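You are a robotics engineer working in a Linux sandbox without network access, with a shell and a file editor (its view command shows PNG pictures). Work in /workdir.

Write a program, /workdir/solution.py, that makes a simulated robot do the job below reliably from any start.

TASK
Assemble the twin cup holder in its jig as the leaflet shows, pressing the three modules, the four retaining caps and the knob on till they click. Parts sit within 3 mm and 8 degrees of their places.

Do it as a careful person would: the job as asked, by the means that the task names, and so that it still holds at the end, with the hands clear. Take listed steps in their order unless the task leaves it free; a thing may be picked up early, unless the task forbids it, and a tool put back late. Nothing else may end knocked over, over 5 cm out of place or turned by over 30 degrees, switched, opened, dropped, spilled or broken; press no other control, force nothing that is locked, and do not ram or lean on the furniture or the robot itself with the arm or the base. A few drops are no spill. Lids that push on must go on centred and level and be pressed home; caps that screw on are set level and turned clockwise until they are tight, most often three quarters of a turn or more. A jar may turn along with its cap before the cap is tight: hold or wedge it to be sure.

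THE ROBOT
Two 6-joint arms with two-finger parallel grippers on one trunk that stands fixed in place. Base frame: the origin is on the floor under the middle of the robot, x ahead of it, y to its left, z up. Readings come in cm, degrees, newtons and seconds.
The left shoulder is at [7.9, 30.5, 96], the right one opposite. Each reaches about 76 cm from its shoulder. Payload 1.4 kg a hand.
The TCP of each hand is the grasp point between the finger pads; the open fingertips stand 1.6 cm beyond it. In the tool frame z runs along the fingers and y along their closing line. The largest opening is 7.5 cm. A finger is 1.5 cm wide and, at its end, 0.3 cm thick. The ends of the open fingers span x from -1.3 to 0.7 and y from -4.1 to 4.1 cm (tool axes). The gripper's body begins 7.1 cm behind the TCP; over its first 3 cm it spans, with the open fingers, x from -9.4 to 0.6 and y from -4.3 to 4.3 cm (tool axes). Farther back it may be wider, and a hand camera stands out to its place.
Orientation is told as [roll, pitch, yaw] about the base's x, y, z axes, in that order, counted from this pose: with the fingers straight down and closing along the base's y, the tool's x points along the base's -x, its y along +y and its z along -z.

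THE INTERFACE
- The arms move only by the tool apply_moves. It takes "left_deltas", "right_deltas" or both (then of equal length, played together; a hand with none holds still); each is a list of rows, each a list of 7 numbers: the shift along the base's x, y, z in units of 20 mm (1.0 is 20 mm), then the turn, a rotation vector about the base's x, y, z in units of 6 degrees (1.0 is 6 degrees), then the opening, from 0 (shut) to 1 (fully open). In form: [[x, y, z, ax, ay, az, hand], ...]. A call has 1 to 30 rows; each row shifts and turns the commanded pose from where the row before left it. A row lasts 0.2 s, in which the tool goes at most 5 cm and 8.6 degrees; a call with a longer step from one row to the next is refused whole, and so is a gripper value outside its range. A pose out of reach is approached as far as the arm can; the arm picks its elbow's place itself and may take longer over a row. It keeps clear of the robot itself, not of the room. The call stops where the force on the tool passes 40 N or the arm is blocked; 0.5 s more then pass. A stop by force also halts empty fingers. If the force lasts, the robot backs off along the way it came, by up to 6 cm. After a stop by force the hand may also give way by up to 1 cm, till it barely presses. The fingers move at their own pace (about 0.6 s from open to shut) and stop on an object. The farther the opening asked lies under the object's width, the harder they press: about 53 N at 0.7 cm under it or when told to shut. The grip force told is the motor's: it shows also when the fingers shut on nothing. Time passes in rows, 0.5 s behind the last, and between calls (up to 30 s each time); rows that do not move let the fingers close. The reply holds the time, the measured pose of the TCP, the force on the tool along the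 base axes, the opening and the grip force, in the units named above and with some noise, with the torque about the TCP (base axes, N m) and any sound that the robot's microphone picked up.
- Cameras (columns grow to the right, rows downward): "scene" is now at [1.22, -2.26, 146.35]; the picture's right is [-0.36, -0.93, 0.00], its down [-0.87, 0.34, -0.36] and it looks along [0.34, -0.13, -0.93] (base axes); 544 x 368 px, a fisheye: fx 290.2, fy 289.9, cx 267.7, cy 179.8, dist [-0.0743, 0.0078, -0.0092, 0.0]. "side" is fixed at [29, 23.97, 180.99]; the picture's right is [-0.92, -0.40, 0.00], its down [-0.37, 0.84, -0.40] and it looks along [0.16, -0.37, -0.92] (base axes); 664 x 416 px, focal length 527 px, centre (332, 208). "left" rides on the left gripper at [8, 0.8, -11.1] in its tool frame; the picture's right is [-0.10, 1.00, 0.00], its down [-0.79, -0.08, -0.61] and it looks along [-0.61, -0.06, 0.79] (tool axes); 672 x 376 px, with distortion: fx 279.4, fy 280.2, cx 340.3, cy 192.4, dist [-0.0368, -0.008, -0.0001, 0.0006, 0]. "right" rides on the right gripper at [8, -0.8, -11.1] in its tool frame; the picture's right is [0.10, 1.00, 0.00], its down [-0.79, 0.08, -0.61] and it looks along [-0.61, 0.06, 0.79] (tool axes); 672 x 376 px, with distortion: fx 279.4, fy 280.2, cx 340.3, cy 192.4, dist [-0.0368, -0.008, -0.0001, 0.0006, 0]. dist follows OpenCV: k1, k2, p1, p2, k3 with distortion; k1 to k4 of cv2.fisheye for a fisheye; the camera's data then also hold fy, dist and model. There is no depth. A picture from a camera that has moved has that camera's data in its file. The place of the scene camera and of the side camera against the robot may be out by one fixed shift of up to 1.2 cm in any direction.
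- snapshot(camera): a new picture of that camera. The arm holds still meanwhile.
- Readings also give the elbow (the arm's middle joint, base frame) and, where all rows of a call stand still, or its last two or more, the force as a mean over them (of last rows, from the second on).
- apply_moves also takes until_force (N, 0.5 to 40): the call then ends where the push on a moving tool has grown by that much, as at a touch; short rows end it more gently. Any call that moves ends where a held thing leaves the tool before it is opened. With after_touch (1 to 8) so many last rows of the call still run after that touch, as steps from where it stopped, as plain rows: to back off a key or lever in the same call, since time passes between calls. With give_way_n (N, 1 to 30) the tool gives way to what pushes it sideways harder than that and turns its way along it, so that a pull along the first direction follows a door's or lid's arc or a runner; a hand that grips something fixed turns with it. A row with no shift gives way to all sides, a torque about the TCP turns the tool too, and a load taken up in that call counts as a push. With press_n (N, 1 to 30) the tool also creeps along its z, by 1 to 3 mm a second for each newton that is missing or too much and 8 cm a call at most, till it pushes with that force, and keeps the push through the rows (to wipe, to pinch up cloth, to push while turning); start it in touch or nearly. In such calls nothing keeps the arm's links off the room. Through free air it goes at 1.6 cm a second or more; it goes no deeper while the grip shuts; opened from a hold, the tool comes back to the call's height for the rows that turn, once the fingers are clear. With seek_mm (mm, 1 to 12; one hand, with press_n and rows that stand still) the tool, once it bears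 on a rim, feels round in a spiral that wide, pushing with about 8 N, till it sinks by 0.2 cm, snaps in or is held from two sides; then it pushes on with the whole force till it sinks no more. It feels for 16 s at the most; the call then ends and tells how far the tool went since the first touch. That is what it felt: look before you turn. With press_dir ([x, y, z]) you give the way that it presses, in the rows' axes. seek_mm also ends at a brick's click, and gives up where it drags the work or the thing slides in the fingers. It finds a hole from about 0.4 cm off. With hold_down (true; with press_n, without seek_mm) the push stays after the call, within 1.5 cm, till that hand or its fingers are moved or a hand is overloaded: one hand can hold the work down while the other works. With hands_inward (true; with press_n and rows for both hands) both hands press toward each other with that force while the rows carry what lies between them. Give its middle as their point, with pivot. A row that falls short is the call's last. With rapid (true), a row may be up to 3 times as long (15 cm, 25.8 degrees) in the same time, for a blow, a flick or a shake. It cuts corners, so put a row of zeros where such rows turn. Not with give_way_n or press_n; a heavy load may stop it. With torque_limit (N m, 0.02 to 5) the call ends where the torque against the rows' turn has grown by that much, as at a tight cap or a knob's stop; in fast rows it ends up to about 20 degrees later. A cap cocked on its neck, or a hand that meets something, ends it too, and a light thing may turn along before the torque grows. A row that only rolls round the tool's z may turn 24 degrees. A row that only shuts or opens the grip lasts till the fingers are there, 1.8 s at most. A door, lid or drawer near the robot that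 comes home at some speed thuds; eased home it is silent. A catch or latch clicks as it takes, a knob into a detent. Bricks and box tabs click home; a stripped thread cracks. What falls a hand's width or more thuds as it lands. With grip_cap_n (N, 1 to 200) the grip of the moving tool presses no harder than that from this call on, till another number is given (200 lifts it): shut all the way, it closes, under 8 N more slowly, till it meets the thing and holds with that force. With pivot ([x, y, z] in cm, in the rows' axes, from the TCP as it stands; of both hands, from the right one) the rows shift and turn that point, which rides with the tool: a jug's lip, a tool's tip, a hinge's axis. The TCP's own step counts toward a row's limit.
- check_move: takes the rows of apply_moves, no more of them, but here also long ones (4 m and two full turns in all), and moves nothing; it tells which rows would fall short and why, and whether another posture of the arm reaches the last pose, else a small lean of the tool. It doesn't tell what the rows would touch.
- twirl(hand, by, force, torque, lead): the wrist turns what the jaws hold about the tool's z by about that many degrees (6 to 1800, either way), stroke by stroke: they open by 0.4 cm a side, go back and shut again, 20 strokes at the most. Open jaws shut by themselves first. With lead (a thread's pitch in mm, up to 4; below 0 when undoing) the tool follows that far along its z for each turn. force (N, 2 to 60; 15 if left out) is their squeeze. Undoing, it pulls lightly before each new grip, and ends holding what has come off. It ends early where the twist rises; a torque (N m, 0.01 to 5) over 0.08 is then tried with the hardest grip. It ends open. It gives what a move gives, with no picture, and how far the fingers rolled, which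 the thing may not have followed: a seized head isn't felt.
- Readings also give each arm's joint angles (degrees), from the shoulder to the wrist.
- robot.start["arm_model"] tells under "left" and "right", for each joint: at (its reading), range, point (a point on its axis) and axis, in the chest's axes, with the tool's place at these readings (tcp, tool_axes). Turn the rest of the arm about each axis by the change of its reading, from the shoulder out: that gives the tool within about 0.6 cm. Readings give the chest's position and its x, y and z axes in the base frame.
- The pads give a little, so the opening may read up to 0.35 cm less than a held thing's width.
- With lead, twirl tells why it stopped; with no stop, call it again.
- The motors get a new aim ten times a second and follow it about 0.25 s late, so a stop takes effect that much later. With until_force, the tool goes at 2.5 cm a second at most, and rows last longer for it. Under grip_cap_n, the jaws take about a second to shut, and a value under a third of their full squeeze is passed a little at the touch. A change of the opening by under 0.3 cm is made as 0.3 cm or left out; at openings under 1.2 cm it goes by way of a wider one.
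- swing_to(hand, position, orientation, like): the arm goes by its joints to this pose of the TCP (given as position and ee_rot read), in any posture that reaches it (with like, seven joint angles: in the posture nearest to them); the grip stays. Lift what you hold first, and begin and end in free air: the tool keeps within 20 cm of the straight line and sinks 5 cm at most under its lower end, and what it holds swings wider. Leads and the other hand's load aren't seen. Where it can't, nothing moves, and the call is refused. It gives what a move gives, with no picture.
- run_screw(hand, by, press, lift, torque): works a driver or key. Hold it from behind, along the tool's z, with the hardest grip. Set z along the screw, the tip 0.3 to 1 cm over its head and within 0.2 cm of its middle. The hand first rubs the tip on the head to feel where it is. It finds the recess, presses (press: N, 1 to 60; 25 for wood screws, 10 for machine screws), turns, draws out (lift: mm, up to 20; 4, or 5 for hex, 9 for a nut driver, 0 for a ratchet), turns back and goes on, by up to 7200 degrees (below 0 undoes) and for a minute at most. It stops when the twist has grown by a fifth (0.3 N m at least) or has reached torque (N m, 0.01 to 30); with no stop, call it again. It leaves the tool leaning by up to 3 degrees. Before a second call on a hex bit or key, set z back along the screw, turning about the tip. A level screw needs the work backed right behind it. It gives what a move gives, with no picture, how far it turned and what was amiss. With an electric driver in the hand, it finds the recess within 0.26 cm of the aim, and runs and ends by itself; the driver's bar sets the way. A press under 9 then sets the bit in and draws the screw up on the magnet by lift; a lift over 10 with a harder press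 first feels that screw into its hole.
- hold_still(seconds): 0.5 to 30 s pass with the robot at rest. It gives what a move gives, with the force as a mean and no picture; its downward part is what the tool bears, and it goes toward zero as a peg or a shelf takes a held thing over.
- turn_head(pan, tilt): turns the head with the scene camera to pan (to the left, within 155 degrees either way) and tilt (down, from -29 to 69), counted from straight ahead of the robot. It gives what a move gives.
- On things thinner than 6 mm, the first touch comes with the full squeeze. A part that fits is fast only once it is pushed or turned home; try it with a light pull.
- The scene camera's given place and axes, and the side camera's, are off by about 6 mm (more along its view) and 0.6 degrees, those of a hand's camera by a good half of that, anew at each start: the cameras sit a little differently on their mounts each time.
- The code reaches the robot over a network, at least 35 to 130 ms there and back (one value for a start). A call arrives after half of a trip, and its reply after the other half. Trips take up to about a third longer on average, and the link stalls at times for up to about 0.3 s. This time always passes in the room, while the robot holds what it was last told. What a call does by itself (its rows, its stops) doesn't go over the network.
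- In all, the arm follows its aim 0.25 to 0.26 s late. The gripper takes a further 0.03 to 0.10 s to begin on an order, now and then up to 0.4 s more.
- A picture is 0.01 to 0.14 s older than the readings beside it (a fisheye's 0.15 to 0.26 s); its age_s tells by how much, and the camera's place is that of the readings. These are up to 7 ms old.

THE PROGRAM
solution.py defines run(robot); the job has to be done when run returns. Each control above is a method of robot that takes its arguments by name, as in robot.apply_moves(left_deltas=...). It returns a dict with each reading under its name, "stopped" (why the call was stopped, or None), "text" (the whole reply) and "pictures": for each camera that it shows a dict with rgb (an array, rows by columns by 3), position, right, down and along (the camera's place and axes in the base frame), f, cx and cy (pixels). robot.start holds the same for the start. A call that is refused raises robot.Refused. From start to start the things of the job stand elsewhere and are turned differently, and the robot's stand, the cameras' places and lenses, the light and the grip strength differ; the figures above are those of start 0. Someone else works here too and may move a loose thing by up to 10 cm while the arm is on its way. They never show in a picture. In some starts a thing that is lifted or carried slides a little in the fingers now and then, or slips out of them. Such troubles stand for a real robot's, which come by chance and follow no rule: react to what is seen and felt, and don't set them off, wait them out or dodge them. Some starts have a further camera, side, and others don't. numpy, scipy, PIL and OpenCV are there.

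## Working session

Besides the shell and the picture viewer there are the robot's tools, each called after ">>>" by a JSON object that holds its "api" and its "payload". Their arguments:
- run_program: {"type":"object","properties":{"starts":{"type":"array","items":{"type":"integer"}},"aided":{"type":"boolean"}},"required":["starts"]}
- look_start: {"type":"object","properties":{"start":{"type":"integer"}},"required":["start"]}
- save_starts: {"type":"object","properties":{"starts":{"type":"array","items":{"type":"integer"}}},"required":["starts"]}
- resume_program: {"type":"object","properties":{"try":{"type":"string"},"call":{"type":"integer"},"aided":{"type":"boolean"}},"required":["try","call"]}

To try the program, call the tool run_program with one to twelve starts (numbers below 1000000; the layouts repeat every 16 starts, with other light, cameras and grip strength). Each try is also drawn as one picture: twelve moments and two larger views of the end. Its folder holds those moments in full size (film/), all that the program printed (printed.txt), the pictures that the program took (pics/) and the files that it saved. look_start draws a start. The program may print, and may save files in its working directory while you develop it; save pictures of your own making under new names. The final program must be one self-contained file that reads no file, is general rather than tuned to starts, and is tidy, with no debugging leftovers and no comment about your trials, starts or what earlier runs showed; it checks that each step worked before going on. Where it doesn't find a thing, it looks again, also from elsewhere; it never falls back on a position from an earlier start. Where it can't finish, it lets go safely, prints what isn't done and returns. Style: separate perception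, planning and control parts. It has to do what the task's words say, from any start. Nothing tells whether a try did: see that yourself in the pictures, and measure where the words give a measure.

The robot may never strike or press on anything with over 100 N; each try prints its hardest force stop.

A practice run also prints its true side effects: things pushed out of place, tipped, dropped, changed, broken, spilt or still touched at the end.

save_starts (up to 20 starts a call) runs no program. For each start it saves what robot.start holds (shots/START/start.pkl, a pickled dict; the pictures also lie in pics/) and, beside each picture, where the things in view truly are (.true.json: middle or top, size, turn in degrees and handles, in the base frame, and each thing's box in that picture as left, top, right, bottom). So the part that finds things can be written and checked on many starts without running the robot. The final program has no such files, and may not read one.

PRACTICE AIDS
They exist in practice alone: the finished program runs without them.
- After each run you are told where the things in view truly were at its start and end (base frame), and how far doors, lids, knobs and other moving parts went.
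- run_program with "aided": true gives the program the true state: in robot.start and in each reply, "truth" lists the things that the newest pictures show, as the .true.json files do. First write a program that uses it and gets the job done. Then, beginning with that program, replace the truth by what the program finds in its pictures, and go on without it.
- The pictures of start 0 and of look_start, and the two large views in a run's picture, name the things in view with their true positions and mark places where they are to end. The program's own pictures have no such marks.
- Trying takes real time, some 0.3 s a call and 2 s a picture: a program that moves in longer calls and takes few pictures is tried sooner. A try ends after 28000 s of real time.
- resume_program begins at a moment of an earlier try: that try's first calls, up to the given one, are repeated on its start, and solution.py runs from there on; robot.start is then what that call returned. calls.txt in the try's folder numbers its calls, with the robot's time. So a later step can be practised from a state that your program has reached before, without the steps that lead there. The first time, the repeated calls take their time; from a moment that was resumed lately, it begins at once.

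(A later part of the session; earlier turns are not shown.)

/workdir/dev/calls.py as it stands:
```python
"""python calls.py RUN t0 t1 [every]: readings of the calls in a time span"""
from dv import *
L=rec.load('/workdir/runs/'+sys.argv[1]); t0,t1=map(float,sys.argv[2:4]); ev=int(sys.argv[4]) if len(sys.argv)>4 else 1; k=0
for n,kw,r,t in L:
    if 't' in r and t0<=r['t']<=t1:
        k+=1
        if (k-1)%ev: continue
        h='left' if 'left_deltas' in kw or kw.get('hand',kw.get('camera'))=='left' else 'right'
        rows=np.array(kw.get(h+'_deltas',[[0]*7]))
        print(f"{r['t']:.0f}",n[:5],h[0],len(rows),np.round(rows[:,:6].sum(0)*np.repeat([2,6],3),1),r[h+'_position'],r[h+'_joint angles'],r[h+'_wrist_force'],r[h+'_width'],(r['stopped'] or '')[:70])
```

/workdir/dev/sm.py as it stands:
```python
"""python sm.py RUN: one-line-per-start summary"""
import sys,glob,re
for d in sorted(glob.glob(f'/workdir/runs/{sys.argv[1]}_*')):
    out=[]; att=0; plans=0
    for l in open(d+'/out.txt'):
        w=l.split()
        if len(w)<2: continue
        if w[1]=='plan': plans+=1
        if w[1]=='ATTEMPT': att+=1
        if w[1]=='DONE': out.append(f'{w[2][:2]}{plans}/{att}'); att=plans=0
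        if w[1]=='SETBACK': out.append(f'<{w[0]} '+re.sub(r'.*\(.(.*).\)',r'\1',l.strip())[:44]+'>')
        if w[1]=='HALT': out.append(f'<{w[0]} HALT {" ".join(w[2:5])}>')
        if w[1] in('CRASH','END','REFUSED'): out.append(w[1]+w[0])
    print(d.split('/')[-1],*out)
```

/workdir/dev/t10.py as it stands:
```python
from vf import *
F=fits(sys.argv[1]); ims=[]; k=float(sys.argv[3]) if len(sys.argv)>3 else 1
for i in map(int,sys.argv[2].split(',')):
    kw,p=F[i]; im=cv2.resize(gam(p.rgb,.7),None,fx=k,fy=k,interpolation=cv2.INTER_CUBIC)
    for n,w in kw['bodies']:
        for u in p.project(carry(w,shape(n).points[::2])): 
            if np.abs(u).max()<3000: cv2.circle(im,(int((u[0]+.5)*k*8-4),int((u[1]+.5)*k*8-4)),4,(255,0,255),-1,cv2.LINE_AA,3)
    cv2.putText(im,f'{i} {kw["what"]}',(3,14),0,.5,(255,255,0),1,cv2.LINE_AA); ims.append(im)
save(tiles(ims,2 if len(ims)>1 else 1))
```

>>> {"api": "run_program", "payload": {"starts": [17,18,19,20,21,22,23,25,27], "aided": true}}

```text
start 17: the program ran to its end; ended at 316 s after 180 calls; force stops 0; side effects: none; picture: runs/021_start17/film.png
truly, at the start (base frame, cm): blue well mat middle [52.7, 19.7, 74.4], turned -85.0 degrees; white light ring middle [68.5, 12.0, 74.4], turned -90.0 degrees; blue well mat middle [42.3, 11.9, 74.4], turned 90.0 degrees; white light ring middle [65.6, -27.3, 74.4], turned 68.0 degrees; orange grip finger middle [41.3, -2.7, 75.4], turned -108.0 degrees; orange grip finger middle [35.4, -4.4, 75.4], turned -163.0 degrees; orange grip finger middle [75.5, 7.9, 75.4], turned -80.0 degrees; orange grip finger middle [69.3, 23.7, 75.4], turned 29.0 degrees; orange grip finger middle [35.2, 23.7, 75.4], turned 108.0 degrees; orange grip finger middle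 [60.9, 25.9, 75.4], turned -124.0 degrees; black trim bezel middle [66.3, -7.3, 74.4], turned -96.0 degrees; black charger module middle [37.8, -21.5, 75.0], turned -143.0 degrees; yellow lamp module middle [41.8, -7.8, 74.7], turned -59.0 degrees; green dimmer module middle [49.6, -25.7, 74.9], turned 59.0 degrees; silver dimmer knob middle [52.4, -37.9, 74.7], turned -86.0 degrees; white retaining cap middle [44.6, -26.1, 74.6], turned 121.0 degrees
truly, at the end (base frame, cm): blue well mat middle [52.7, 19.7, 74.4], turned -85.0 degrees; white light ring middle [50.5, -1.6, 80.4], turned 106.0 degrees; blue well mat middle [38.0, 4.9, 74.4], turned 90.0 degrees; white light ring middle [50.6, -13.1, 80.4], turned 22.0 degrees; orange grip finger middle [41.3, -2.7, 75.4], turned -108.0 degrees; orange grip finger middle [35.4, -4.4, 75.4], turned -163.0 degrees; orange grip finger middle [75.5, 7.9, 75.4], turned -80.0 degrees; orange grip finger middle [69.3, 23.7, 75.4], turned 29.0 degrees; orange grip finger middle [35.2, 23.7, 75.4], turned 108.0 degrees; orange grip finger middle [60.9, 25.9, 75.4], turned -124.0 degrees; black trim bezel middle [50.5, -7.5, 81.2], turned -89.0 degrees; black charger module middle [37.8, -21.5, 75.0], turned -143.0 degrees; yellow lamp module middle [41.8, -7.8, 74.7], turned -59.0 degrees; green dimmer module middle [49.6, -25.7, 74.9], turned 59.0 degrees; silver dimmer knob middle [52.4, -37.9, 74.7], turned -86.0 degrees; white retaining cap middle [44.6, -26.1, 74.6], turned 121.0 degrees

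start 18: the program ran to its end; ended at 579 s after 331 calls; force stops 0; side effects: none; picture: runs/021_start18/film.png
truly, at the start (base frame, cm): blue well mat middle [54.7, 15.4, 74.4], turned 34.0 degrees; white light ring middle [55.9, 28.0, 74.4], turned 153.0 degrees; blue well mat middle [35.1, 17.3, 74.4], turned -4.0 degrees; white light ring middle [68.0, -25.7, 74.4], turned -137.0 degrees; orange grip finger middle [40.5, -3.7, 75.4], turned 103.0 degrees; orange grip finger middle [46.5, 7.7, 75.4], turned -63.0 degrees; orange grip finger middle [40.0, 10.3, 75.4], turned 68.0 degrees; orange grip finger middle [70.6, 25.8, 75.4], turned 95.0 degrees; orange grip finger middle [44.9, 12.1, 75.4], turned 101.0 degrees; orange grip finger middle [47.0, 20.0, 75.4], turned 103.0 degrees; black trim bezel middle [69.9, -5.5, 74.4], turned -92.0 degrees; black charger module middle [41.6, -37.4, 75.0], turned 168.0 degrees; yellow lamp module middle [59.0, -38.1, 74.7], turned -146.0 degrees; green dimmer module middle [56.0, -30.3, 74.9], turned -59.0 degrees; silver dimmer knob middle [47.7, -37.0, 74.7], turned -10.0 degrees; white retaining cap middle [39.8, -9.2, 74.6], turned 55.0 degrees
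truly, at the end (base frame, cm): blue well mat middle [52.2, 19.0, 74.4], turned 32.0 degrees; white light ring middle [50.4, -1.9, 80.4], turned 155.0 degrees; blue well mat middle [35.1, 17.3, 74.4], turned -4.0 degrees; white light ring middle [50.4, -13.2, 80.4], turned -26.0 degrees; orange grip finger middle [40.5, -3.7, 75.4], turned 103.0 degrees; orange grip finger middle [46.5, 7.7, 75.4], turned -63.0 degrees; orange grip finger middle [40.0, 10.3, 75.4], turned 68.0 degrees; orange grip finger middle [70.6, 25.8, 75.4], turned 95.0 degrees; orange grip finger middle [44.9, 12.1, 75.4], turned 101.0 degrees; orange grip finger middle [47.0, 20.0, 75.4], turned 103.0 degrees; black trim bezel middle [73.9, -3.9, 74.4], turned -94.0 degrees; black charger module middle [41.6, -37.4, 75.0], turned 168.0 degrees; yellow lamp module middle [59.0, -38.1, 74.7], turned -146.0 degrees; green dimmer module middle [56.0, -30.3, 74.9], turned -59.0 degrees; silver dimmer knob middle [47.7, -37.0, 74.7], turned -10.0 degrees; white retaining cap middle [39.8, -9.2, 74.6], turned 55.0 degrees
.py", line 2984, in fit_one
    raise Impasse(f"a {kind.name} does not get into the housing ({trouble})")
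<run_path>.Impasse: a bezel does not get into the housing (a bezel is not where it should be)

start 19: the program ran to its end; ended at 670 s after 364 calls; force stops 0; side effects: none; picture: runs/021_start19/film.png
truly, at the start (base frame, cm): blue well mat middle [38.3, 19.4, 74.4], turned -147.0 degrees; white light ring middle [67.6, 8.8, 74.4], turned -82.0 degrees; blue well mat middle [48.8, 6.7, 74.4], turned -32.0 degrees; white light ring middle [41.9, -34.1, 74.4], turned 21.0 degrees; orange grip finger middle [58.1, 2.8, 75.4], turned 11.0 degrees; orange grip finger middle [54.2, 22.8, 75.4], turned -79.0 degrees; orange grip finger middle [51.5, 17.4, 75.4], turned 161.0 degrees; orange grip finger middle [57.0, 16.2, 75.4], turned 73.0 degrees; orange grip finger middle [52.8, 30.2, 75.4], turned 143.0 degrees; orange grip finger middle [71.4, 18.2, 75.4], turned -83.0 degrees; black trim bezel middle [65.4, -11.5, 74.4], turned -91.0 degrees; black charger module middle [53.4, -43.0, 75.0], turned -7.0 degrees; yellow lamp module middle [75.0, -36.3, 74.7], turned 113.0 degrees; green dimmer module middle [66.2, -34.9, 74.9], turned 122.0 degrees; silver dimmer knob middle [70.2, -29.6, 74.7], turned 156.0 degrees; white retaining cap middle [35.2, -4.0, 74.6], turned 125.0 degrees
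truly, at the end (base frame, cm): blue well mat middle [50.5, -18.3, 75.3], turned 92.0 degrees; white light ring middle [67.6, 8.8, 74.4], turned -82.0 degrees; blue well mat middle [50.2, -6.3, 78.1], turned -107.0 degrees; white light ring middle [41.9, -34.1, 74.4], turned 21.0 degrees; orange grip finger middle [46.3, -18.3, 79.3], turned -180.0 degrees; orange grip finger middle [54.2, 22.8, 75.4], turned -79.0 degrees; orange grip finger middle [51.5, 17.4, 75.4], turned 161.0 degrees; orange grip finger middle [50.5, -22.5, 79.3], turned -91.0 degrees; orange grip finger middle [52.8, 30.2, 75.4], turned 143.0 degrees; orange grip finger middle [71.4, 18.2, 75.4], turned -83.0 degrees; black trim bezel middle [65.4, -11.5, 74.4], turned -91.0 degrees; black charger module middle [53.4, -43.0, 75.0], turned -7.0 degrees; yellow lamp module middle [75.0, -36.3, 74.7], turned 113.0 degrees; green dimmer module middle [66.2, -34.9, 74.9], turned 122.0 degrees; silver dimmer knob middle [70.2, -29.6, 74.7], turned 156.0 degrees; white retaining cap middle [35.2, -4.0, 74.6], turned 125.0 degrees

start 20: the program ran to its end; ended at 550 s after 311 calls; force stops 0; side effects: none; picture: runs/021_start20/film.png
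truly, at the start (base frame, cm): blue well mat middle [40.1, 29.2, 74.4], turned -177.0 degrees; white light ring middle [71.4, 8.9, 74.4], turned -94.0 degrees; blue well mat middle [38.0, 7.5, 74.4], turned 142.0 degrees; white light ring middle [67.1, -31.0, 74.4], turned 5.0 degrees; orange grip finger middle [49.8, 23.2, 75.4], turned -38.0 degrees; orange grip finger middle [68.7, 19.1, 75.4], turned -178.0 degrees; orange grip finger middle [74.2, 17.4, 75.4], turned 16.0 degrees; orange grip finger middle [55.0, 35.8, 75.4], turned 118.0 degrees; orange grip finger middle [54.8, 22.4, 75.4], turned -66.0 degrees; orange grip finger middle [59.2, 12.6, 75.4], turned -116.0 degrees; black trim bezel middle [66.4, -11.0, 74.4], turned 75.0 degrees; black charger module middle [35.5, -3.0, 75.0], turned 148.0 degrees; yellow lamp module middle [47.7, -27.6, 74.7], turned 93.0 degrees; green dimmer module middle [59.0, -33.2, 74.9], turned 94.0 degrees; silver dimmer knob middle [49.4, -36.4, 74.7], turned -2.0 degrees; white retaining cap middle [40.1, -13.1, 74.6], turned 90.0 degrees
truly, at the end (base frame, cm): blue well mat middle [40.1, 29.2, 74.4], turned -177.0 degrees; white light ring middle [50.4, -1.8, 80.4], turned 101.0 degrees; blue well mat middle [38.0, 7.5, 74.4], turned 142.0 degrees; white light ring middle [67.1, -31.0, 74.4], turned 5.0 degrees; orange grip finger middle [49.8, 23.2, 75.4], turned -38.0 degrees; orange grip finger middle [68.7, 19.1, 75.4], turned -178.0 degrees; orange grip finger middle [74.2, 17.4, 75.4], turned 16.0 degrees; orange grip finger middle [55.0, 35.8, 75.4], turned 118.0 degrees; orange grip finger middle [54.8, 22.4, 75.4], turned -66.0 degrees; orange grip finger middle [59.2, 12.6, 75.4], turned -116.0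 degrees; black trim bezel middle [66.4, -11.0, 74.4], turned 75.0 degrees; black charger module middle [35.5, -3.0, 75.0], turned 148.0 degrees; yellow lamp module middle [50.5, -7.5, 79.3], turned 91.0 degrees; green dimmer module middle [59.0, -33.2, 74.9], turned 94.0 degrees; silver dimmer knob middle [49.4, -36.4, 74.7], turned -2.0 degrees; white retaining cap middle [40.1, -13.1, 74.6], turned 90.0 degrees

start 21: the program ran to its end; ended at 361 s after 212 calls; force stops 0; side effects: none; picture: runs/021_start21/film.png
truly, at the start (base frame, cm): blue well mat middle [37.2, -23.5, 74.4], turned -62.0 degrees; white light ring middle [66.8, 10.4, 74.4], turned -88.0 degrees; blue well mat middle [79.1, 15.6, 74.4], turned 156.0 degrees; white light ring middle [68.7, -38.1, 74.4], turned 156.0 degrees; orange grip finger middle [71.4, 19.4, 75.4], turned 69.0 degrees; orange grip finger middle [47.8, 1.7, 75.4], turned -8.0 degrees; orange grip finger middle [52.1, 9.4, 75.4], turned 137.0 degrees; orange grip finger middle [40.3, 11.5, 75.4], turned -95.0 degrees; orange grip finger middle [51.8, 28.2, 75.4], turned 139.0 degrees; orange grip finger middle [46.0, 12.3, 75.4], turned -112.0 degrees; black trim bezel middle [68.9, -12.0, 74.4], turned -86.0 degrees; black charger module middle [51.6, -32.6, 75.0], turned -48.0 degrees; yellow lamp module middle [53.5, -39.8, 74.7], turned 68.0 degrees; green dimmer module middle [45.6, -31.8, 74.9], turned 124.0 degrees; silver dimmer knob middle [57.8, -30.3, 74.7], turned 120.0 degrees; white retaining cap middle [38.0, -9.4, 74.6], turned -24.0 degrees
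truly, at the end (base frame, cm): blue well mat middle [50.4, -18.3, 75.3], turned -89.0 degrees; white light ring middle [59.2, 10.4, 74.4], turned -87.0 degrees; blue well mat middle [50.4, -6.9, 75.3], turned 91.0 degrees; white light ring middle [50.3, -6.8, 80.4], turned -89.0 degrees; orange grip finger middle [71.3, 19.4, 75.4], turned 65.0 degrees; orange grip finger middle [47.8, 1.7, 75.4], turned -8.0 degrees; orange grip finger middle [52.1, 9.4, 75.4], turned 137.0 degrees; orange grip finger middle [40.3, 11.5, 75.4], turned -95.0 degrees; orange grip finger middle [51.8, 28.2, 75.4], turned 139.0 degrees; orange grip finger middle [46.0, 12.3, 75.4], turned -112.0 degrees; black trim bezel middle [68.9, -12.0, 74.4], turned -86.0 degrees; black charger module middle [51.6, -32.6, 75.0], turned -48.0 degrees; yellow lamp module middle [53.5, -39.8, 74.7], turned 68.0 degrees; green dimmer module middle [45.6, -31.8, 74.9], turned 124.0 degrees; silver dimmer knob middle [57.8, -30.3, 74.7], turned 120.0 degrees; white retaining cap middle [38.0, -9.4, 74.6], turned -24.0 degrees

start 22: the program ran to its end; ended at 294 s after 162 calls; force stops 0; side effects: none; picture: runs/021_start22/film.png
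truly, at the start (base frame, cm): blue well mat middle [39.7, 9.4, 74.4], turned 21.0 degrees; white light ring middle [63.9, 6.7, 74.4], turned -122.0 degrees; blue well mat middle [54.1, 21.6, 74.4], turned -161.0 degrees; white light ring middle [67.9, -38.9, 74.4], turned -164.0 degrees; orange grip finger middle [44.5, 24.5, 75.4], turned -53.0 degrees; orange grip finger middle [79.3, 16.4, 75.4], turned -174.0 degrees; orange grip finger middle [56.7, 29.3, 75.4], turned 147.0 degrees; orange grip finger middle [47.8, 7.2, 75.4], turned -16.0 degrees; orange grip finger middle [54.6, 13.8, 75.4], turned -83.0 degrees; orange grip finger middle [72.5, 16.5, 75.4], turned 11.0 degrees; black trim bezel middle [66.1, -14.0, 74.4], turned -96.0 degrees; black charger module middle [39.6, -10.3, 75.0], turned 28.0 degrees; yellow lamp module middle [41.6, -31.4, 74.7], turned 120.0 degrees; green dimmer module middle [51.4, -37.1, 74.9], turned -135.0 degrees; silver dimmer knob middle [37.8, -26.5, 74.7], turned 71.0 degrees; white retaining cap middle [49.5, -26.8, 74.6], turned -178.0 degrees
truly, at the end (base frame, cm): blue well mat middle [39.7, 9.4, 74.4], turned 21.0 degrees; white light ring middle [50.4, -6.8, 80.4], turned -102.0 degrees; blue well mat middle [54.1, 21.6, 74.4], turned -161.0 degrees; white light ring middle [50.4, -18.1, 80.4], turned -151.0 degrees; orange grip finger middle [44.5, 24.5, 75.4], turned -53.0 degrees; orange grip finger middle [78.8, 16.2, 75.2], turned -175.0 degrees; orange grip finger middle [56.7, 29.3, 75.4], turned 147.0 degrees; orange grip finger middle [47.8, 7.2, 75.4], turned -16.0 degrees; orange grip finger middle [54.6, 13.8, 75.4], turned -83.0 degrees; orange grip finger middle [63.8, 18.7, 74.9],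 turned 129.0 degrees; black trim bezel middle [66.1, -14.0, 74.4], turned -96.0 degrees; black charger module middle [39.6, -10.3, 75.0], turned 28.0 degrees; yellow lamp module middle [41.6, -31.4, 74.7], turned 120.0 degrees; green dimmer module middle [51.4, -37.1, 74.9], turned -135.0 degrees; silver dimmer knob middle [37.8, -26.5, 74.7], turned 71.0 degrees; white retaining cap middle [49.5, -26.8, 74.6], turned -178.0 degrees

start 23: the program ran to its end; ended at 460 s after 240 calls; force stops 2, the hardest at 40 N; side effects: ch housing was pushed out of place; picture: runs/021_start23/film.png
truly, at the start (base frame, cm): blue well mat middle [41.3, 16.8, 74.4], turned -113.0 degrees; white light ring middle [69.3, 8.4, 74.4], turned -116.0 degrees; blue well mat middle [57.1, 8.5, 74.4], turned -117.0 degrees; white light ring middle [59.0, -34.3, 74.4], turned -175.0 degrees; orange grip finger middle [43.0, 3.7, 75.4], turned -81.0 degrees; orange grip finger middle [41.0, 25.5, 75.4], turned -8.0 degrees; orange grip finger middle [56.4, 23.0, 75.4], turned 99.0 degrees; orange grip finger middle [35.7, 4.8, 75.4], turned -138.0 degrees; orange grip finger middle [56.9, 16.7, 75.4], turned 127.0 degrees; orange grip finger middle [74.3, 17.9, 75.4], turned -137.0 degrees; black trim bezel middle [70.1, -14.3, 74.4], turned -91.0 degrees; black charger module middle [50.3, -38.8, 75.0], turned 140.0 degrees; yellow lamp module middle [65.0, -43.5, 74.7], turned 145.0 degrees; green dimmer module middle [47.8, -28.3, 74.9], turned 157.0 degrees; silver dimmer knob middle [39.6, -23.4, 74.7], turned 148.0 degrees; white retaining cap middle [56.2, -27.1, 74.6], turned -100.0 degrees
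truly, at the end (base frame, cm): blue well mat middle [41.3, 16.8, 74.4], turned -113.0 degrees; white light ring middle [69.3, 8.4, 74.4], turned -116.0 degrees; blue well mat middle [57.1, 8.5, 74.4], turned -117.0 degrees; white light ring middle [59.0, -34.3, 74.4], turned -175.0 degrees; orange grip finger middle [43.2, 3.7, 75.4], turned -82.0 degrees; orange grip finger middle [41.0, 25.5, 75.4], turned -8.0 degrees; orange grip finger middle [56.4, 23.0, 75.4], turned 99.0 degrees; orange grip finger middle [46.8, -6.9, 79.6], turned 180.0 degrees; orange grip finger middle [56.9, 16.7, 75.4], turned 127.0 degrees; orange grip finger middle [74.3, 17.9, 75.4], turned -137.0 degrees; black trim bezel middle [70.1, -14.3, 74.4], turned -91.0 degrees; black charger module middle [35.0, -11.8, 75.0], turned -121.0 degrees; yellow lamp module middle [65.0, -43.5, 74.7], turned 145.0 degrees; green dimmer module middle [47.8, -28.3, 74.9], turned 157.0 degrees; silver dimmer knob middle [39.6, -23.4, 74.7], turned 148.0 degrees; white retaining cap middle [56.2, -27.1, 74.6], turned -100.0 degrees

start 25: the program ran to its end; ended at 230 s after 111 calls; force stops 0; side effects: none; picture: runs/021_start25/film.png
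truly, at the start (base frame, cm): blue well mat middle [41.7, 28.4, 74.4], turned -108.0 degrees; white light ring middle [63.3, 11.9, 74.4], turned -108.0 degrees; blue well mat middle [51.3, 5.7, 74.4], turned -81.0 degrees; white light ring middle [68.7, -41.0, 74.4], turned -107.0 degrees; orange grip finger middle [43.7, 15.0, 75.4], turned -116.0 degrees; orange grip finger middle [72.2, 14.7, 75.4], turned -94.0 degrees; orange grip finger middle [35.6, -3.9, 75.4], turned 40.0 degrees; orange grip finger middle [41.6, 8.5, 75.4], turned 21.0 degrees; orange grip finger middle [49.9, 18.9, 75.4], turned -27.0 degrees; orange grip finger middle [69.1, 21.0, 75.4], turned -127.0 degrees; black trim bezel middle [67.1, -10.7, 74.4], turned -89.0 degrees; black charger module middle [37.6, -23.0, 75.0], turned 110.0 degrees; yellow lamp module middle [55.0, -34.1, 74.7], turned -10.0 degrees; green dimmer module middle [38.7, -17.0, 74.9], turned -122.0 degrees; silver dimmer knob middle [38.8, -11.7, 74.7], turned -23.0 degrees; white retaining cap middle [73.4, -27.5, 74.6], turned 120.0 degrees
truly, at the end (base frame, cm): blue well mat middle [41.7, 28.4, 74.4], turned -108.0 degrees; white light ring middle [63.3, 11.9, 74.4], turned -108.0 degrees; blue well mat middle [51.3, 5.7, 74.4], turned -81.0 degrees; white light ring middle [68.7, -41.0, 74.4], turned -107.0 degrees; orange grip finger middle [43.7, 15.0, 75.4], turned -116.0 degrees; orange grip finger middle [72.2, 14.7, 75.4], turned -94.0 degrees; orange grip finger middle [35.6, -3.9, 75.4], turned 40.0 degrees; orange grip finger middle [41.6, 8.5, 75.4], turned 21.0 degrees; orange grip finger middle [49.9, 18.9, 75.4], turned -27.0 degrees; orange grip finger middle [69.1, 21.0, 75.4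], turned -127.0 degrees; black trim bezel middle [50.4, -12.6, 81.2], turned -90.0 degrees; black charger module middle [37.6, -23.0, 75.0], turned 110.0 degrees; yellow lamp module middle [55.0, -34.1, 74.7], turned -10.0 degrees; green dimmer module middle [38.7, -17.0, 74.9], turned -122.0 degrees; silver dimmer knob middle [38.8, -11.7, 74.7], turned -23.0 degrees; white retaining cap middle [73.4, -27.5, 74.6], turned 120.0 degrees

start 27: the program ran to its end; ended at 327 s after 160 calls; force stops 2, the hardest at 45 N; side effects: ch housing tipped; ch housing was pushed out of place; picture: runs/021_start27/film.png
truly, at the start (base frame, cm): blue well mat middle [55.3, 13.5, 74.4], turned 7.0 degrees; white light ring middle [68.1, 5.7, 74.4], turned 178.0 degrees; blue well mat middle [36.5, -18.6, 74.4], turned 113.0 degrees; white light ring middle [67.5, -37.3, 74.4], turned 60.0 degrees; orange grip finger middle [57.3, 3.5, 75.4], turned -29.0 degrees; orange grip finger middle [39.8, -8.0, 75.4], turned 154.0 degrees; orange grip finger middle [74.0, 15.7, 75.4], turned -23.0 degrees; orange grip finger middle [35.2, -3.9, 75.4], turned -128.0 degrees; orange grip finger middle [60.0, 26.3, 75.4], turned -4.0 degrees; orange grip finger middle [38.0, 8.0, 75.4], turned -144.0 degrees; black trim bezel middle [68.4, -12.6, 74.4], turned -86.0 degrees; black charger module middle [37.0, -33.8, 75.0], turned -58.0 degrees; yellow lamp module middle [35.4, -26.5, 74.7], turned -167.0 degrees; green dimmer module middle [44.1, -38.9, 74.9], turned -85.0 degrees; silver dimmer knob middle [50.8, -31.1, 74.7], turned -82.0 degrees; white retaining cap middle [35.0, -44.4, 74.6], turned 19.0 degrees
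truly, at the end (base frame, cm): blue well mat middle [55.3, 13.5, 74.4], turned 7.0 degrees; white light ring middle [68.1, 5.7, 74.4], turned 178.0 degrees; blue well mat middle [36.5, -18.6, 74.4], turned 113.0 degrees; white light ring middle [67.5, -37.3, 74.4], turned 60.0 degrees; orange grip finger middle [57.3, 3.5, 75.4], turned -29.0 degrees; orange grip finger middle [39.8, -8.0, 75.4], turned 154.0 degrees; orange grip finger middle [74.0, 15.7, 75.4], turned -23.0 degrees; orange grip finger middle [35.2, -3.9, 75.4], turned -128.0 degrees; orange grip finger middle [60.0, 26.3, 75.4], turned -4.0 degrees; orange grip finger middle [38.0, 8.0, 75.4], turned -144.0 degrees; black trim bezel middle [74.9, -11.2, 77.4], turned -81.0 degrees; black charger module middle [37.0, -33.8, 75.0], turned -58.0 degrees; yellow lamp module middle [35.4, -26.5, 74.7], turned -167.0 degrees; green dimmer module middle [44.1, -38.9, 74.9], turned -85.0 degrees; silver dimmer knob middle [50.8, -31.1, 74.7], turned -82.0 degrees; white retaining cap middle [35.0, -44.4, 74.6], turned 19.0 degrees
                       ~~~~~~~~~~~~~~~^^^^^^
  File "solution.py", line 2969, in _next_part
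    raise Impasse(f"a {kind.name} is nowhere to be seen")
<run_path>.Impasse: a bezel is nowhere to be seen
```

```bash
cd /workdir/dev; python sm.py 021; grep -h ATTEMPT /workdir/runs/021_*/out.txt | grep ring | cut -d' ' -f2- | sort | uniq -c; awk '$1>100' /workdir/runs/021_start27/out.txt | grep -v "trim\|cand" | cut -c1-130 | head -60
```

```text
021_start17 ri1/1 ri2/1 <255 dropped> be3/1 END316
021_start18 ri2/1 ri1/1 <233 a bezel does not sit in the fingers as it sh> <236 a bezel is not where it should be> CRASH579
021_start19 <120 dropped> ma3/3 <424 dropped> <464 the grip missed a grip finger> <470 a grip finger is not where it should be> gr5/1 <560 dropped> gr3/1 END670
021_start20 <99 a lamp is not where it should be> <185 dropped> <352 a lamp is not where it should be> la6/7 <482 dropped> ri3/1 END550
021_start21 ma1/1 ma5/3 <314 HALT out of reach> <315 out of reach> ri4/1 END361
021_start22 ri5/1 <250 a ring is not where it should be> ri2/1 END294
021_start23 <165 dropped> <191 a charger lies out of reach> <216 HALT stopped in row> <243 HALT stopped in row> ch5/0 <294 the housing can't be made out> <324 the housing can't be made out> <388 a grip finger is not where it should be> <425 a grip finger is not where it should be> <441 a grip finger lies out of reach> <441 a grip finger lies out of reach> <441 a grip finger lies out of reach> <441 a grip finger lies out of reach> <441 a grip finger lies out of reach> <441 a grip finger lies out of reach> <441 a grip finger lies out of reach> <441 a grip finger lies out of reach> <441 a grip finger lies out of reach> <441 a grip finger lies out of reach> END460
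021_start25 be1/1 <147 a cap is not where it should be> <185 dropped> <197 a cap lies out of reach> <197 a cap lies out of reach> <197 a cap lies out of reach> <197 a cap lies out of reach> <197 a cap lies out of reach> <197 a cap lies out of reach> <197 a cap lies out of reach> <197 a cap lies out of reach> <197 a cap lies out of reach> <197 a cap lies out of reach> <197 a cap lies out of reach> <197 a cap lies out of reach> <197 a cap lies out of reach> <197 a cap lies out of reach> <197 a cap lies out of reach> <197 a cap lies out of reach> <197 a cap lies out of reach> <197 a cap lies out of reach> <197 a cap lies out of reach> <197 a cap lies out of reach> <197 a cap lies out of reach> <197 a cap lies out of reach> <197 a cap lies out of reach> <197 a cap lies out of reach> <197 a cap lies out of reach> <197 a cap lies out of reach> END230
021_start27 <116 HALT stopped in row> <146 HALT stopped in row> <156 HALT stopped in row> <161 HALT stopped in row> <165 HALT stopped in row> <170 he readings are from after the stop); the co> CRASH327
      8 ATTEMPT ring 0 tilt True
101  at [.14 .14 -.10 .04 -.19 -.04]
102  grip .78 .78
106   slipped .35 .61
106   held #22 .61 445 [.27 -.33 -1.00 6.44 1.69 -.68]
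110   anchor #23 .82 122 [-.01 .06 -.04 .17 .13 -.03]
110   slipped .30 .82
110   held #24 .82 95 [-.15 -.55 -.05 22.75 -.38 2.46]
116   HALT stopped in row 25 (right hand): the force on the tool passed its limit at 45 N (the readings are from after the stop); 
146   TEXT the right forearm leant on something, up to 7 N 
146   HALT stopped in row 17 (right hand): the arm was blocked (forearm on something outside); the commanded pose is now the measu
156   HALT stopped in row 12 (right hand): the force on the tool passed its limit at 40 N (the readings are from after the stop); 
161   HALT stopped in row 13 (right hand): the arm was blocked (hand on something outside); the commanded pose is now the measured
165   HALT stopped in row 14 (right hand): the arm was blocked; the commanded pose is now the measured one [.77 17.88 -.97 5.92 -6
170 SETBACK Halted('stopped in row 25 (right hand): the force on the tool passed its limit at 45 N (the readings are from after th
175   anchor #25 .20 210 [.17 -.00 .01 .37 2.65 2.08]
178   anchor #26 .18 277 [.03 .18 -.34 1.44 -2.16 -.72]
184   anchor #27 .14 431 [-.02 -.16 .00 .46 -.27 -.87]
196   anchor #28 .44 374 [-1.00 2.42 -1.82 -2.05 .85 -.79]
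200   anchor #29 .37 409 [-.30 1.08 .75 -2.36 .15 -.53]
205   anchor #30 .23 410 [-.05 1.17 .49 2.16 1.17 1.64]
212   anchor #31 .36 527 [1.33 -.36 -.57 -2.55 -3.37 .10]
214   anchor #32 .25 415 [.42 .17 .05 -.47 -2.22 1.58]
216   anchor #33 .21 463 [-1.01 -.42 1.03 1.65 -1.49 -1.24]
219   anchor #34 .30 253 [-.24 -.21 .05 -1.44 .52 .35]
221   anchor #35 .27 672 [-.70 .16 -1.23 -.20 -1.30 -.08]
224   anchor #36 .25 670 [-1.71 1.22 -.45 -2.29 2.73 -1.18]
226   anchor #37 .15 300 [.05 .01 -.33 .03 -3.10 .94]
228   anchor #38 .14 293 [.33 .03 -.33 .90 -1.85 -.10]
242   anchor #39 .18 583 [.09 .19 -.43 -2.55 .91 -1.16]
245   anchor #40 .19 589 [-.14 -.08 .24 -1.38 -.81 .23]
250   anchor #41 .19 584 [.07 .06 .00 -1.29 1.53 .36]
264   anchor #42 .18 525 [-1.51 1.98 1.28 .18 1.39 1.10]
269   anchor #43 .15 585 [-.48 .67 .79 .26 -1.63 -1.88]
271   anchor #44 .16 370 [.32 -.81 -.58 -1.38 -.79 -.95]
275   anchor #45 .17 504 [.10 .30 .17 .25 .96 .50]
282   anchor #46 .38 465 [-1.05 -1.39 -2.50 -3.08 -1.50 -1.27]
284   anchor #47 .22 413 [.09 .28 .01 1.02 -2.38 -.80]
287   anchor #48 .35 508 [-1.22 -.42 .79 -.97 .28 4.72]
290   anchor #49 .21 509 [.27 .50 -.28 1.23 -.83 -1.31]
293   anchor #50 .41 390 [-.50 -2.18 -.77 .54 .26 .09]
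295   anchor #51 .28 554 [-.27 -.45 .56 -.29 1.20 .02]
298   anchor #52 .14 530 [.22 .17 -.41 2.20 .49 1.58]
300   anchor #53 .21 587 [-.22 -.02 .11 -.28 .45 1.77]
319   anchor #54 .16 574 [.21 .13 -.49 -.30 -.55 -1.10]
322   anchor #55 .19 589 [-.10 -.20 .46 -1.59 .71 .12]
327   anchor #56 .18 579 [.09 .10 .01 -1.87 1.36 .32]
327 CRASH Traceback (most recent call last):
  File "solution.py", line 3058, in run
    else: job.fit_one(KINDS[name]); log('DONE',name)
          ~~~~~~~~~~~^^^^^^^^^^^^^
  File "solution.py", line 2978, in fit_one
    self.handler.advance(self._next_part(kind))
                         ~~~~~~~~~~~~~~~^^^^^^
  File "solution.py", line 2969, in _next_part
    raise Impasse(f"a {kind.name} is nowhere to be seen")
<run_path>.Impasse: a bezel is nowhere to be seen
```

```bash
cd /workdir/dev; grep -B3 -A3 "plan bezel" /workdir/runs/021_start27/out.txt | grep -v "trim\|cand" | cut -c1-130; python vf.py 021_start27:21,22,23,24 2>&1 | tail -3; cat vf.py | head -40
```

```text
68 STATE 50 cpu 28.12 MB 250
68 STOCK []
68 plan bezel right  lean 16 16 cost 18.84 place 0 .00 pad [.00 -5.51 .67]
96   anchor #20 .91 310 [-.08 -.01 -.13 -.29 -.06 .00]
96   locate bezel #21 A .73 1.84 .30 [.15 .16 .04 .32 .08 -.05]
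101  at [.14 .14 -.10 .04 -.19 -.04]
"""python vf.py RUN idx,idx,... [half] [nomarks]: crops of the fits noted in a run"""
from dv import *
def fits(run):
    out=[]; last=None
    for n,kw,r,t in rec.load('/workdir/runs/'+run):
        if n=='snapshot': last=r['pictures'][kw['camera']]
        if n=='note:fit':
            p=Picture(last,kw['pose']); p.covered=np.unpackbits(kw['covered'])[:p.covered.size].reshape(p.covered.shape); out.append((kw,p))
    return out
def shape(n): return HOUSING if n=='H' else KINDS[n].shape
def view(kw,p,half=None,size=330,mk=True,text=''):
    B=[(shape(n),w) for n,w in kw['bodies']]; s,w=B[0]
    M=[marks(p,a,b,c,[x for x in B if x[0] is not a]) for (a,b),c in zip(B,[(255,0,255),(0,255,0),(0,255,255)]*3)] if mk else []
    return upright(p,carry(w,s.centre),half or s.radius*1.3+1,size,M,text+kw['what'],up=(0,0,1) if abs(unit(w[:3,3]-p.pose[:3,3])[2])<.97 else -p.pose[:3,1])
if __name__=='__main__':
    ims=[]
    for spec in sys.argv[1].split('+'):
        run,idx=spec.split(':'); F=fits(run)
        for i in (range(len(F)) if idx=='all' else map(int,idx.split(','))): ims.append(view(*F[i],float(sys.argv[2]) if len(sys.argv)>2 and float(sys.argv[2]) else None,int(sys.argv[4]) if len(sys.argv)>4 else 330,len(sys.argv)<4 or sys.argv[3]=='1',f'{i} '))
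    save(tiles(ims,min(len(ims),4 if len(ims)<13 else 6)))
```

View /workdir/runs/021_start27/film.png

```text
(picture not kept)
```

```bash
cd /workdir/dev; python t10.py 021_start27 21,22,24 1; python calls.py 021_start27 100 131 | cut -c1-200
```

```text
101 apply r 3 [-0.2 -0.7 -0.2 -0.9  0.9 -1.1] [62.52, -13.21, 75.74] [11.4, 74.8, 0.0, 38.8, 52.4, 86.8, 98.4] [-4.4, -0.8, 4.1] 1.94 
102 apply r 1 [0. 0. 0. 0. 0. 0.] [62.54, -13.17, 75.73] [11.4, 74.8, 0.0, 38.7, 52.4, 86.8, 98.4] [-6.2, -1.4, 4.7] 0.78 
104 apply r 6 [ 1.3  0.2  8.   0.9 -3.8 -0.1] [61.72, -13.35, 78.38] [11.4, 73.3, 0.0, 35.2, 59.7, 86.8, 98.4] [0.2, 0.8, -3.4] 0.75 
106 apply r 5 [-0.1  0.3  0.8  0.   0.   0.4] [61.78, -13.26, 79.2] [11.5, 73.6, 0.0, 32.7, 61.9, 86.7, 98.4] [-0.5, -0.3, -3.8] 0.75 
110 apply r 19 [-17.4  -0.3   0.4  -3.1  10.9  -5.1] [45.47, -12.96, 84.4] [17.0, 32.3, 0.0, 95.6, 46.7, 88.0, 108.1] [-0.7, -0.6, 3.0] 0.72 
116 apply r 30 [ -0.1  -0.   -5.   -0.8 -30.2   1.5] [45.02, -12.88, 83.74] [19.5, 19.3, 0.0, 124.9, 7.8, 93.8, 108.0] [-4.6, -1.1, 3.2] 0.72 stopped in row 25 (right hand): the force on the tool pass
117 swing r 1 [0 0 0 0 0 0] [45.03, -12.91, 83.79] [19.5, 19.2, 0.0, 124.9, 7.9, 93.7, 108.0] [-1.5, -0.4, 1.5] 0.72 
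123 apply r 24 [ 15.6  -1.  -18.6  -0.8  20.7   3.4] [66.24, -11.85, 75.42] [10.9, 86.5, 0.0, 18.8, 53.5, 82.6, 98.3] [-3.8, -0.7, 18.9] 0.72 
130 apply r 30 [  5.7   2.2  10.1   4.3 -19.1  -0.7] [66.62, -11.47, 75.83] [11.3, 73.9, 0.0, 46.3, 31.9, 83.3, 98.6] [6.0, 1.8, 2.7] 0.72 
```

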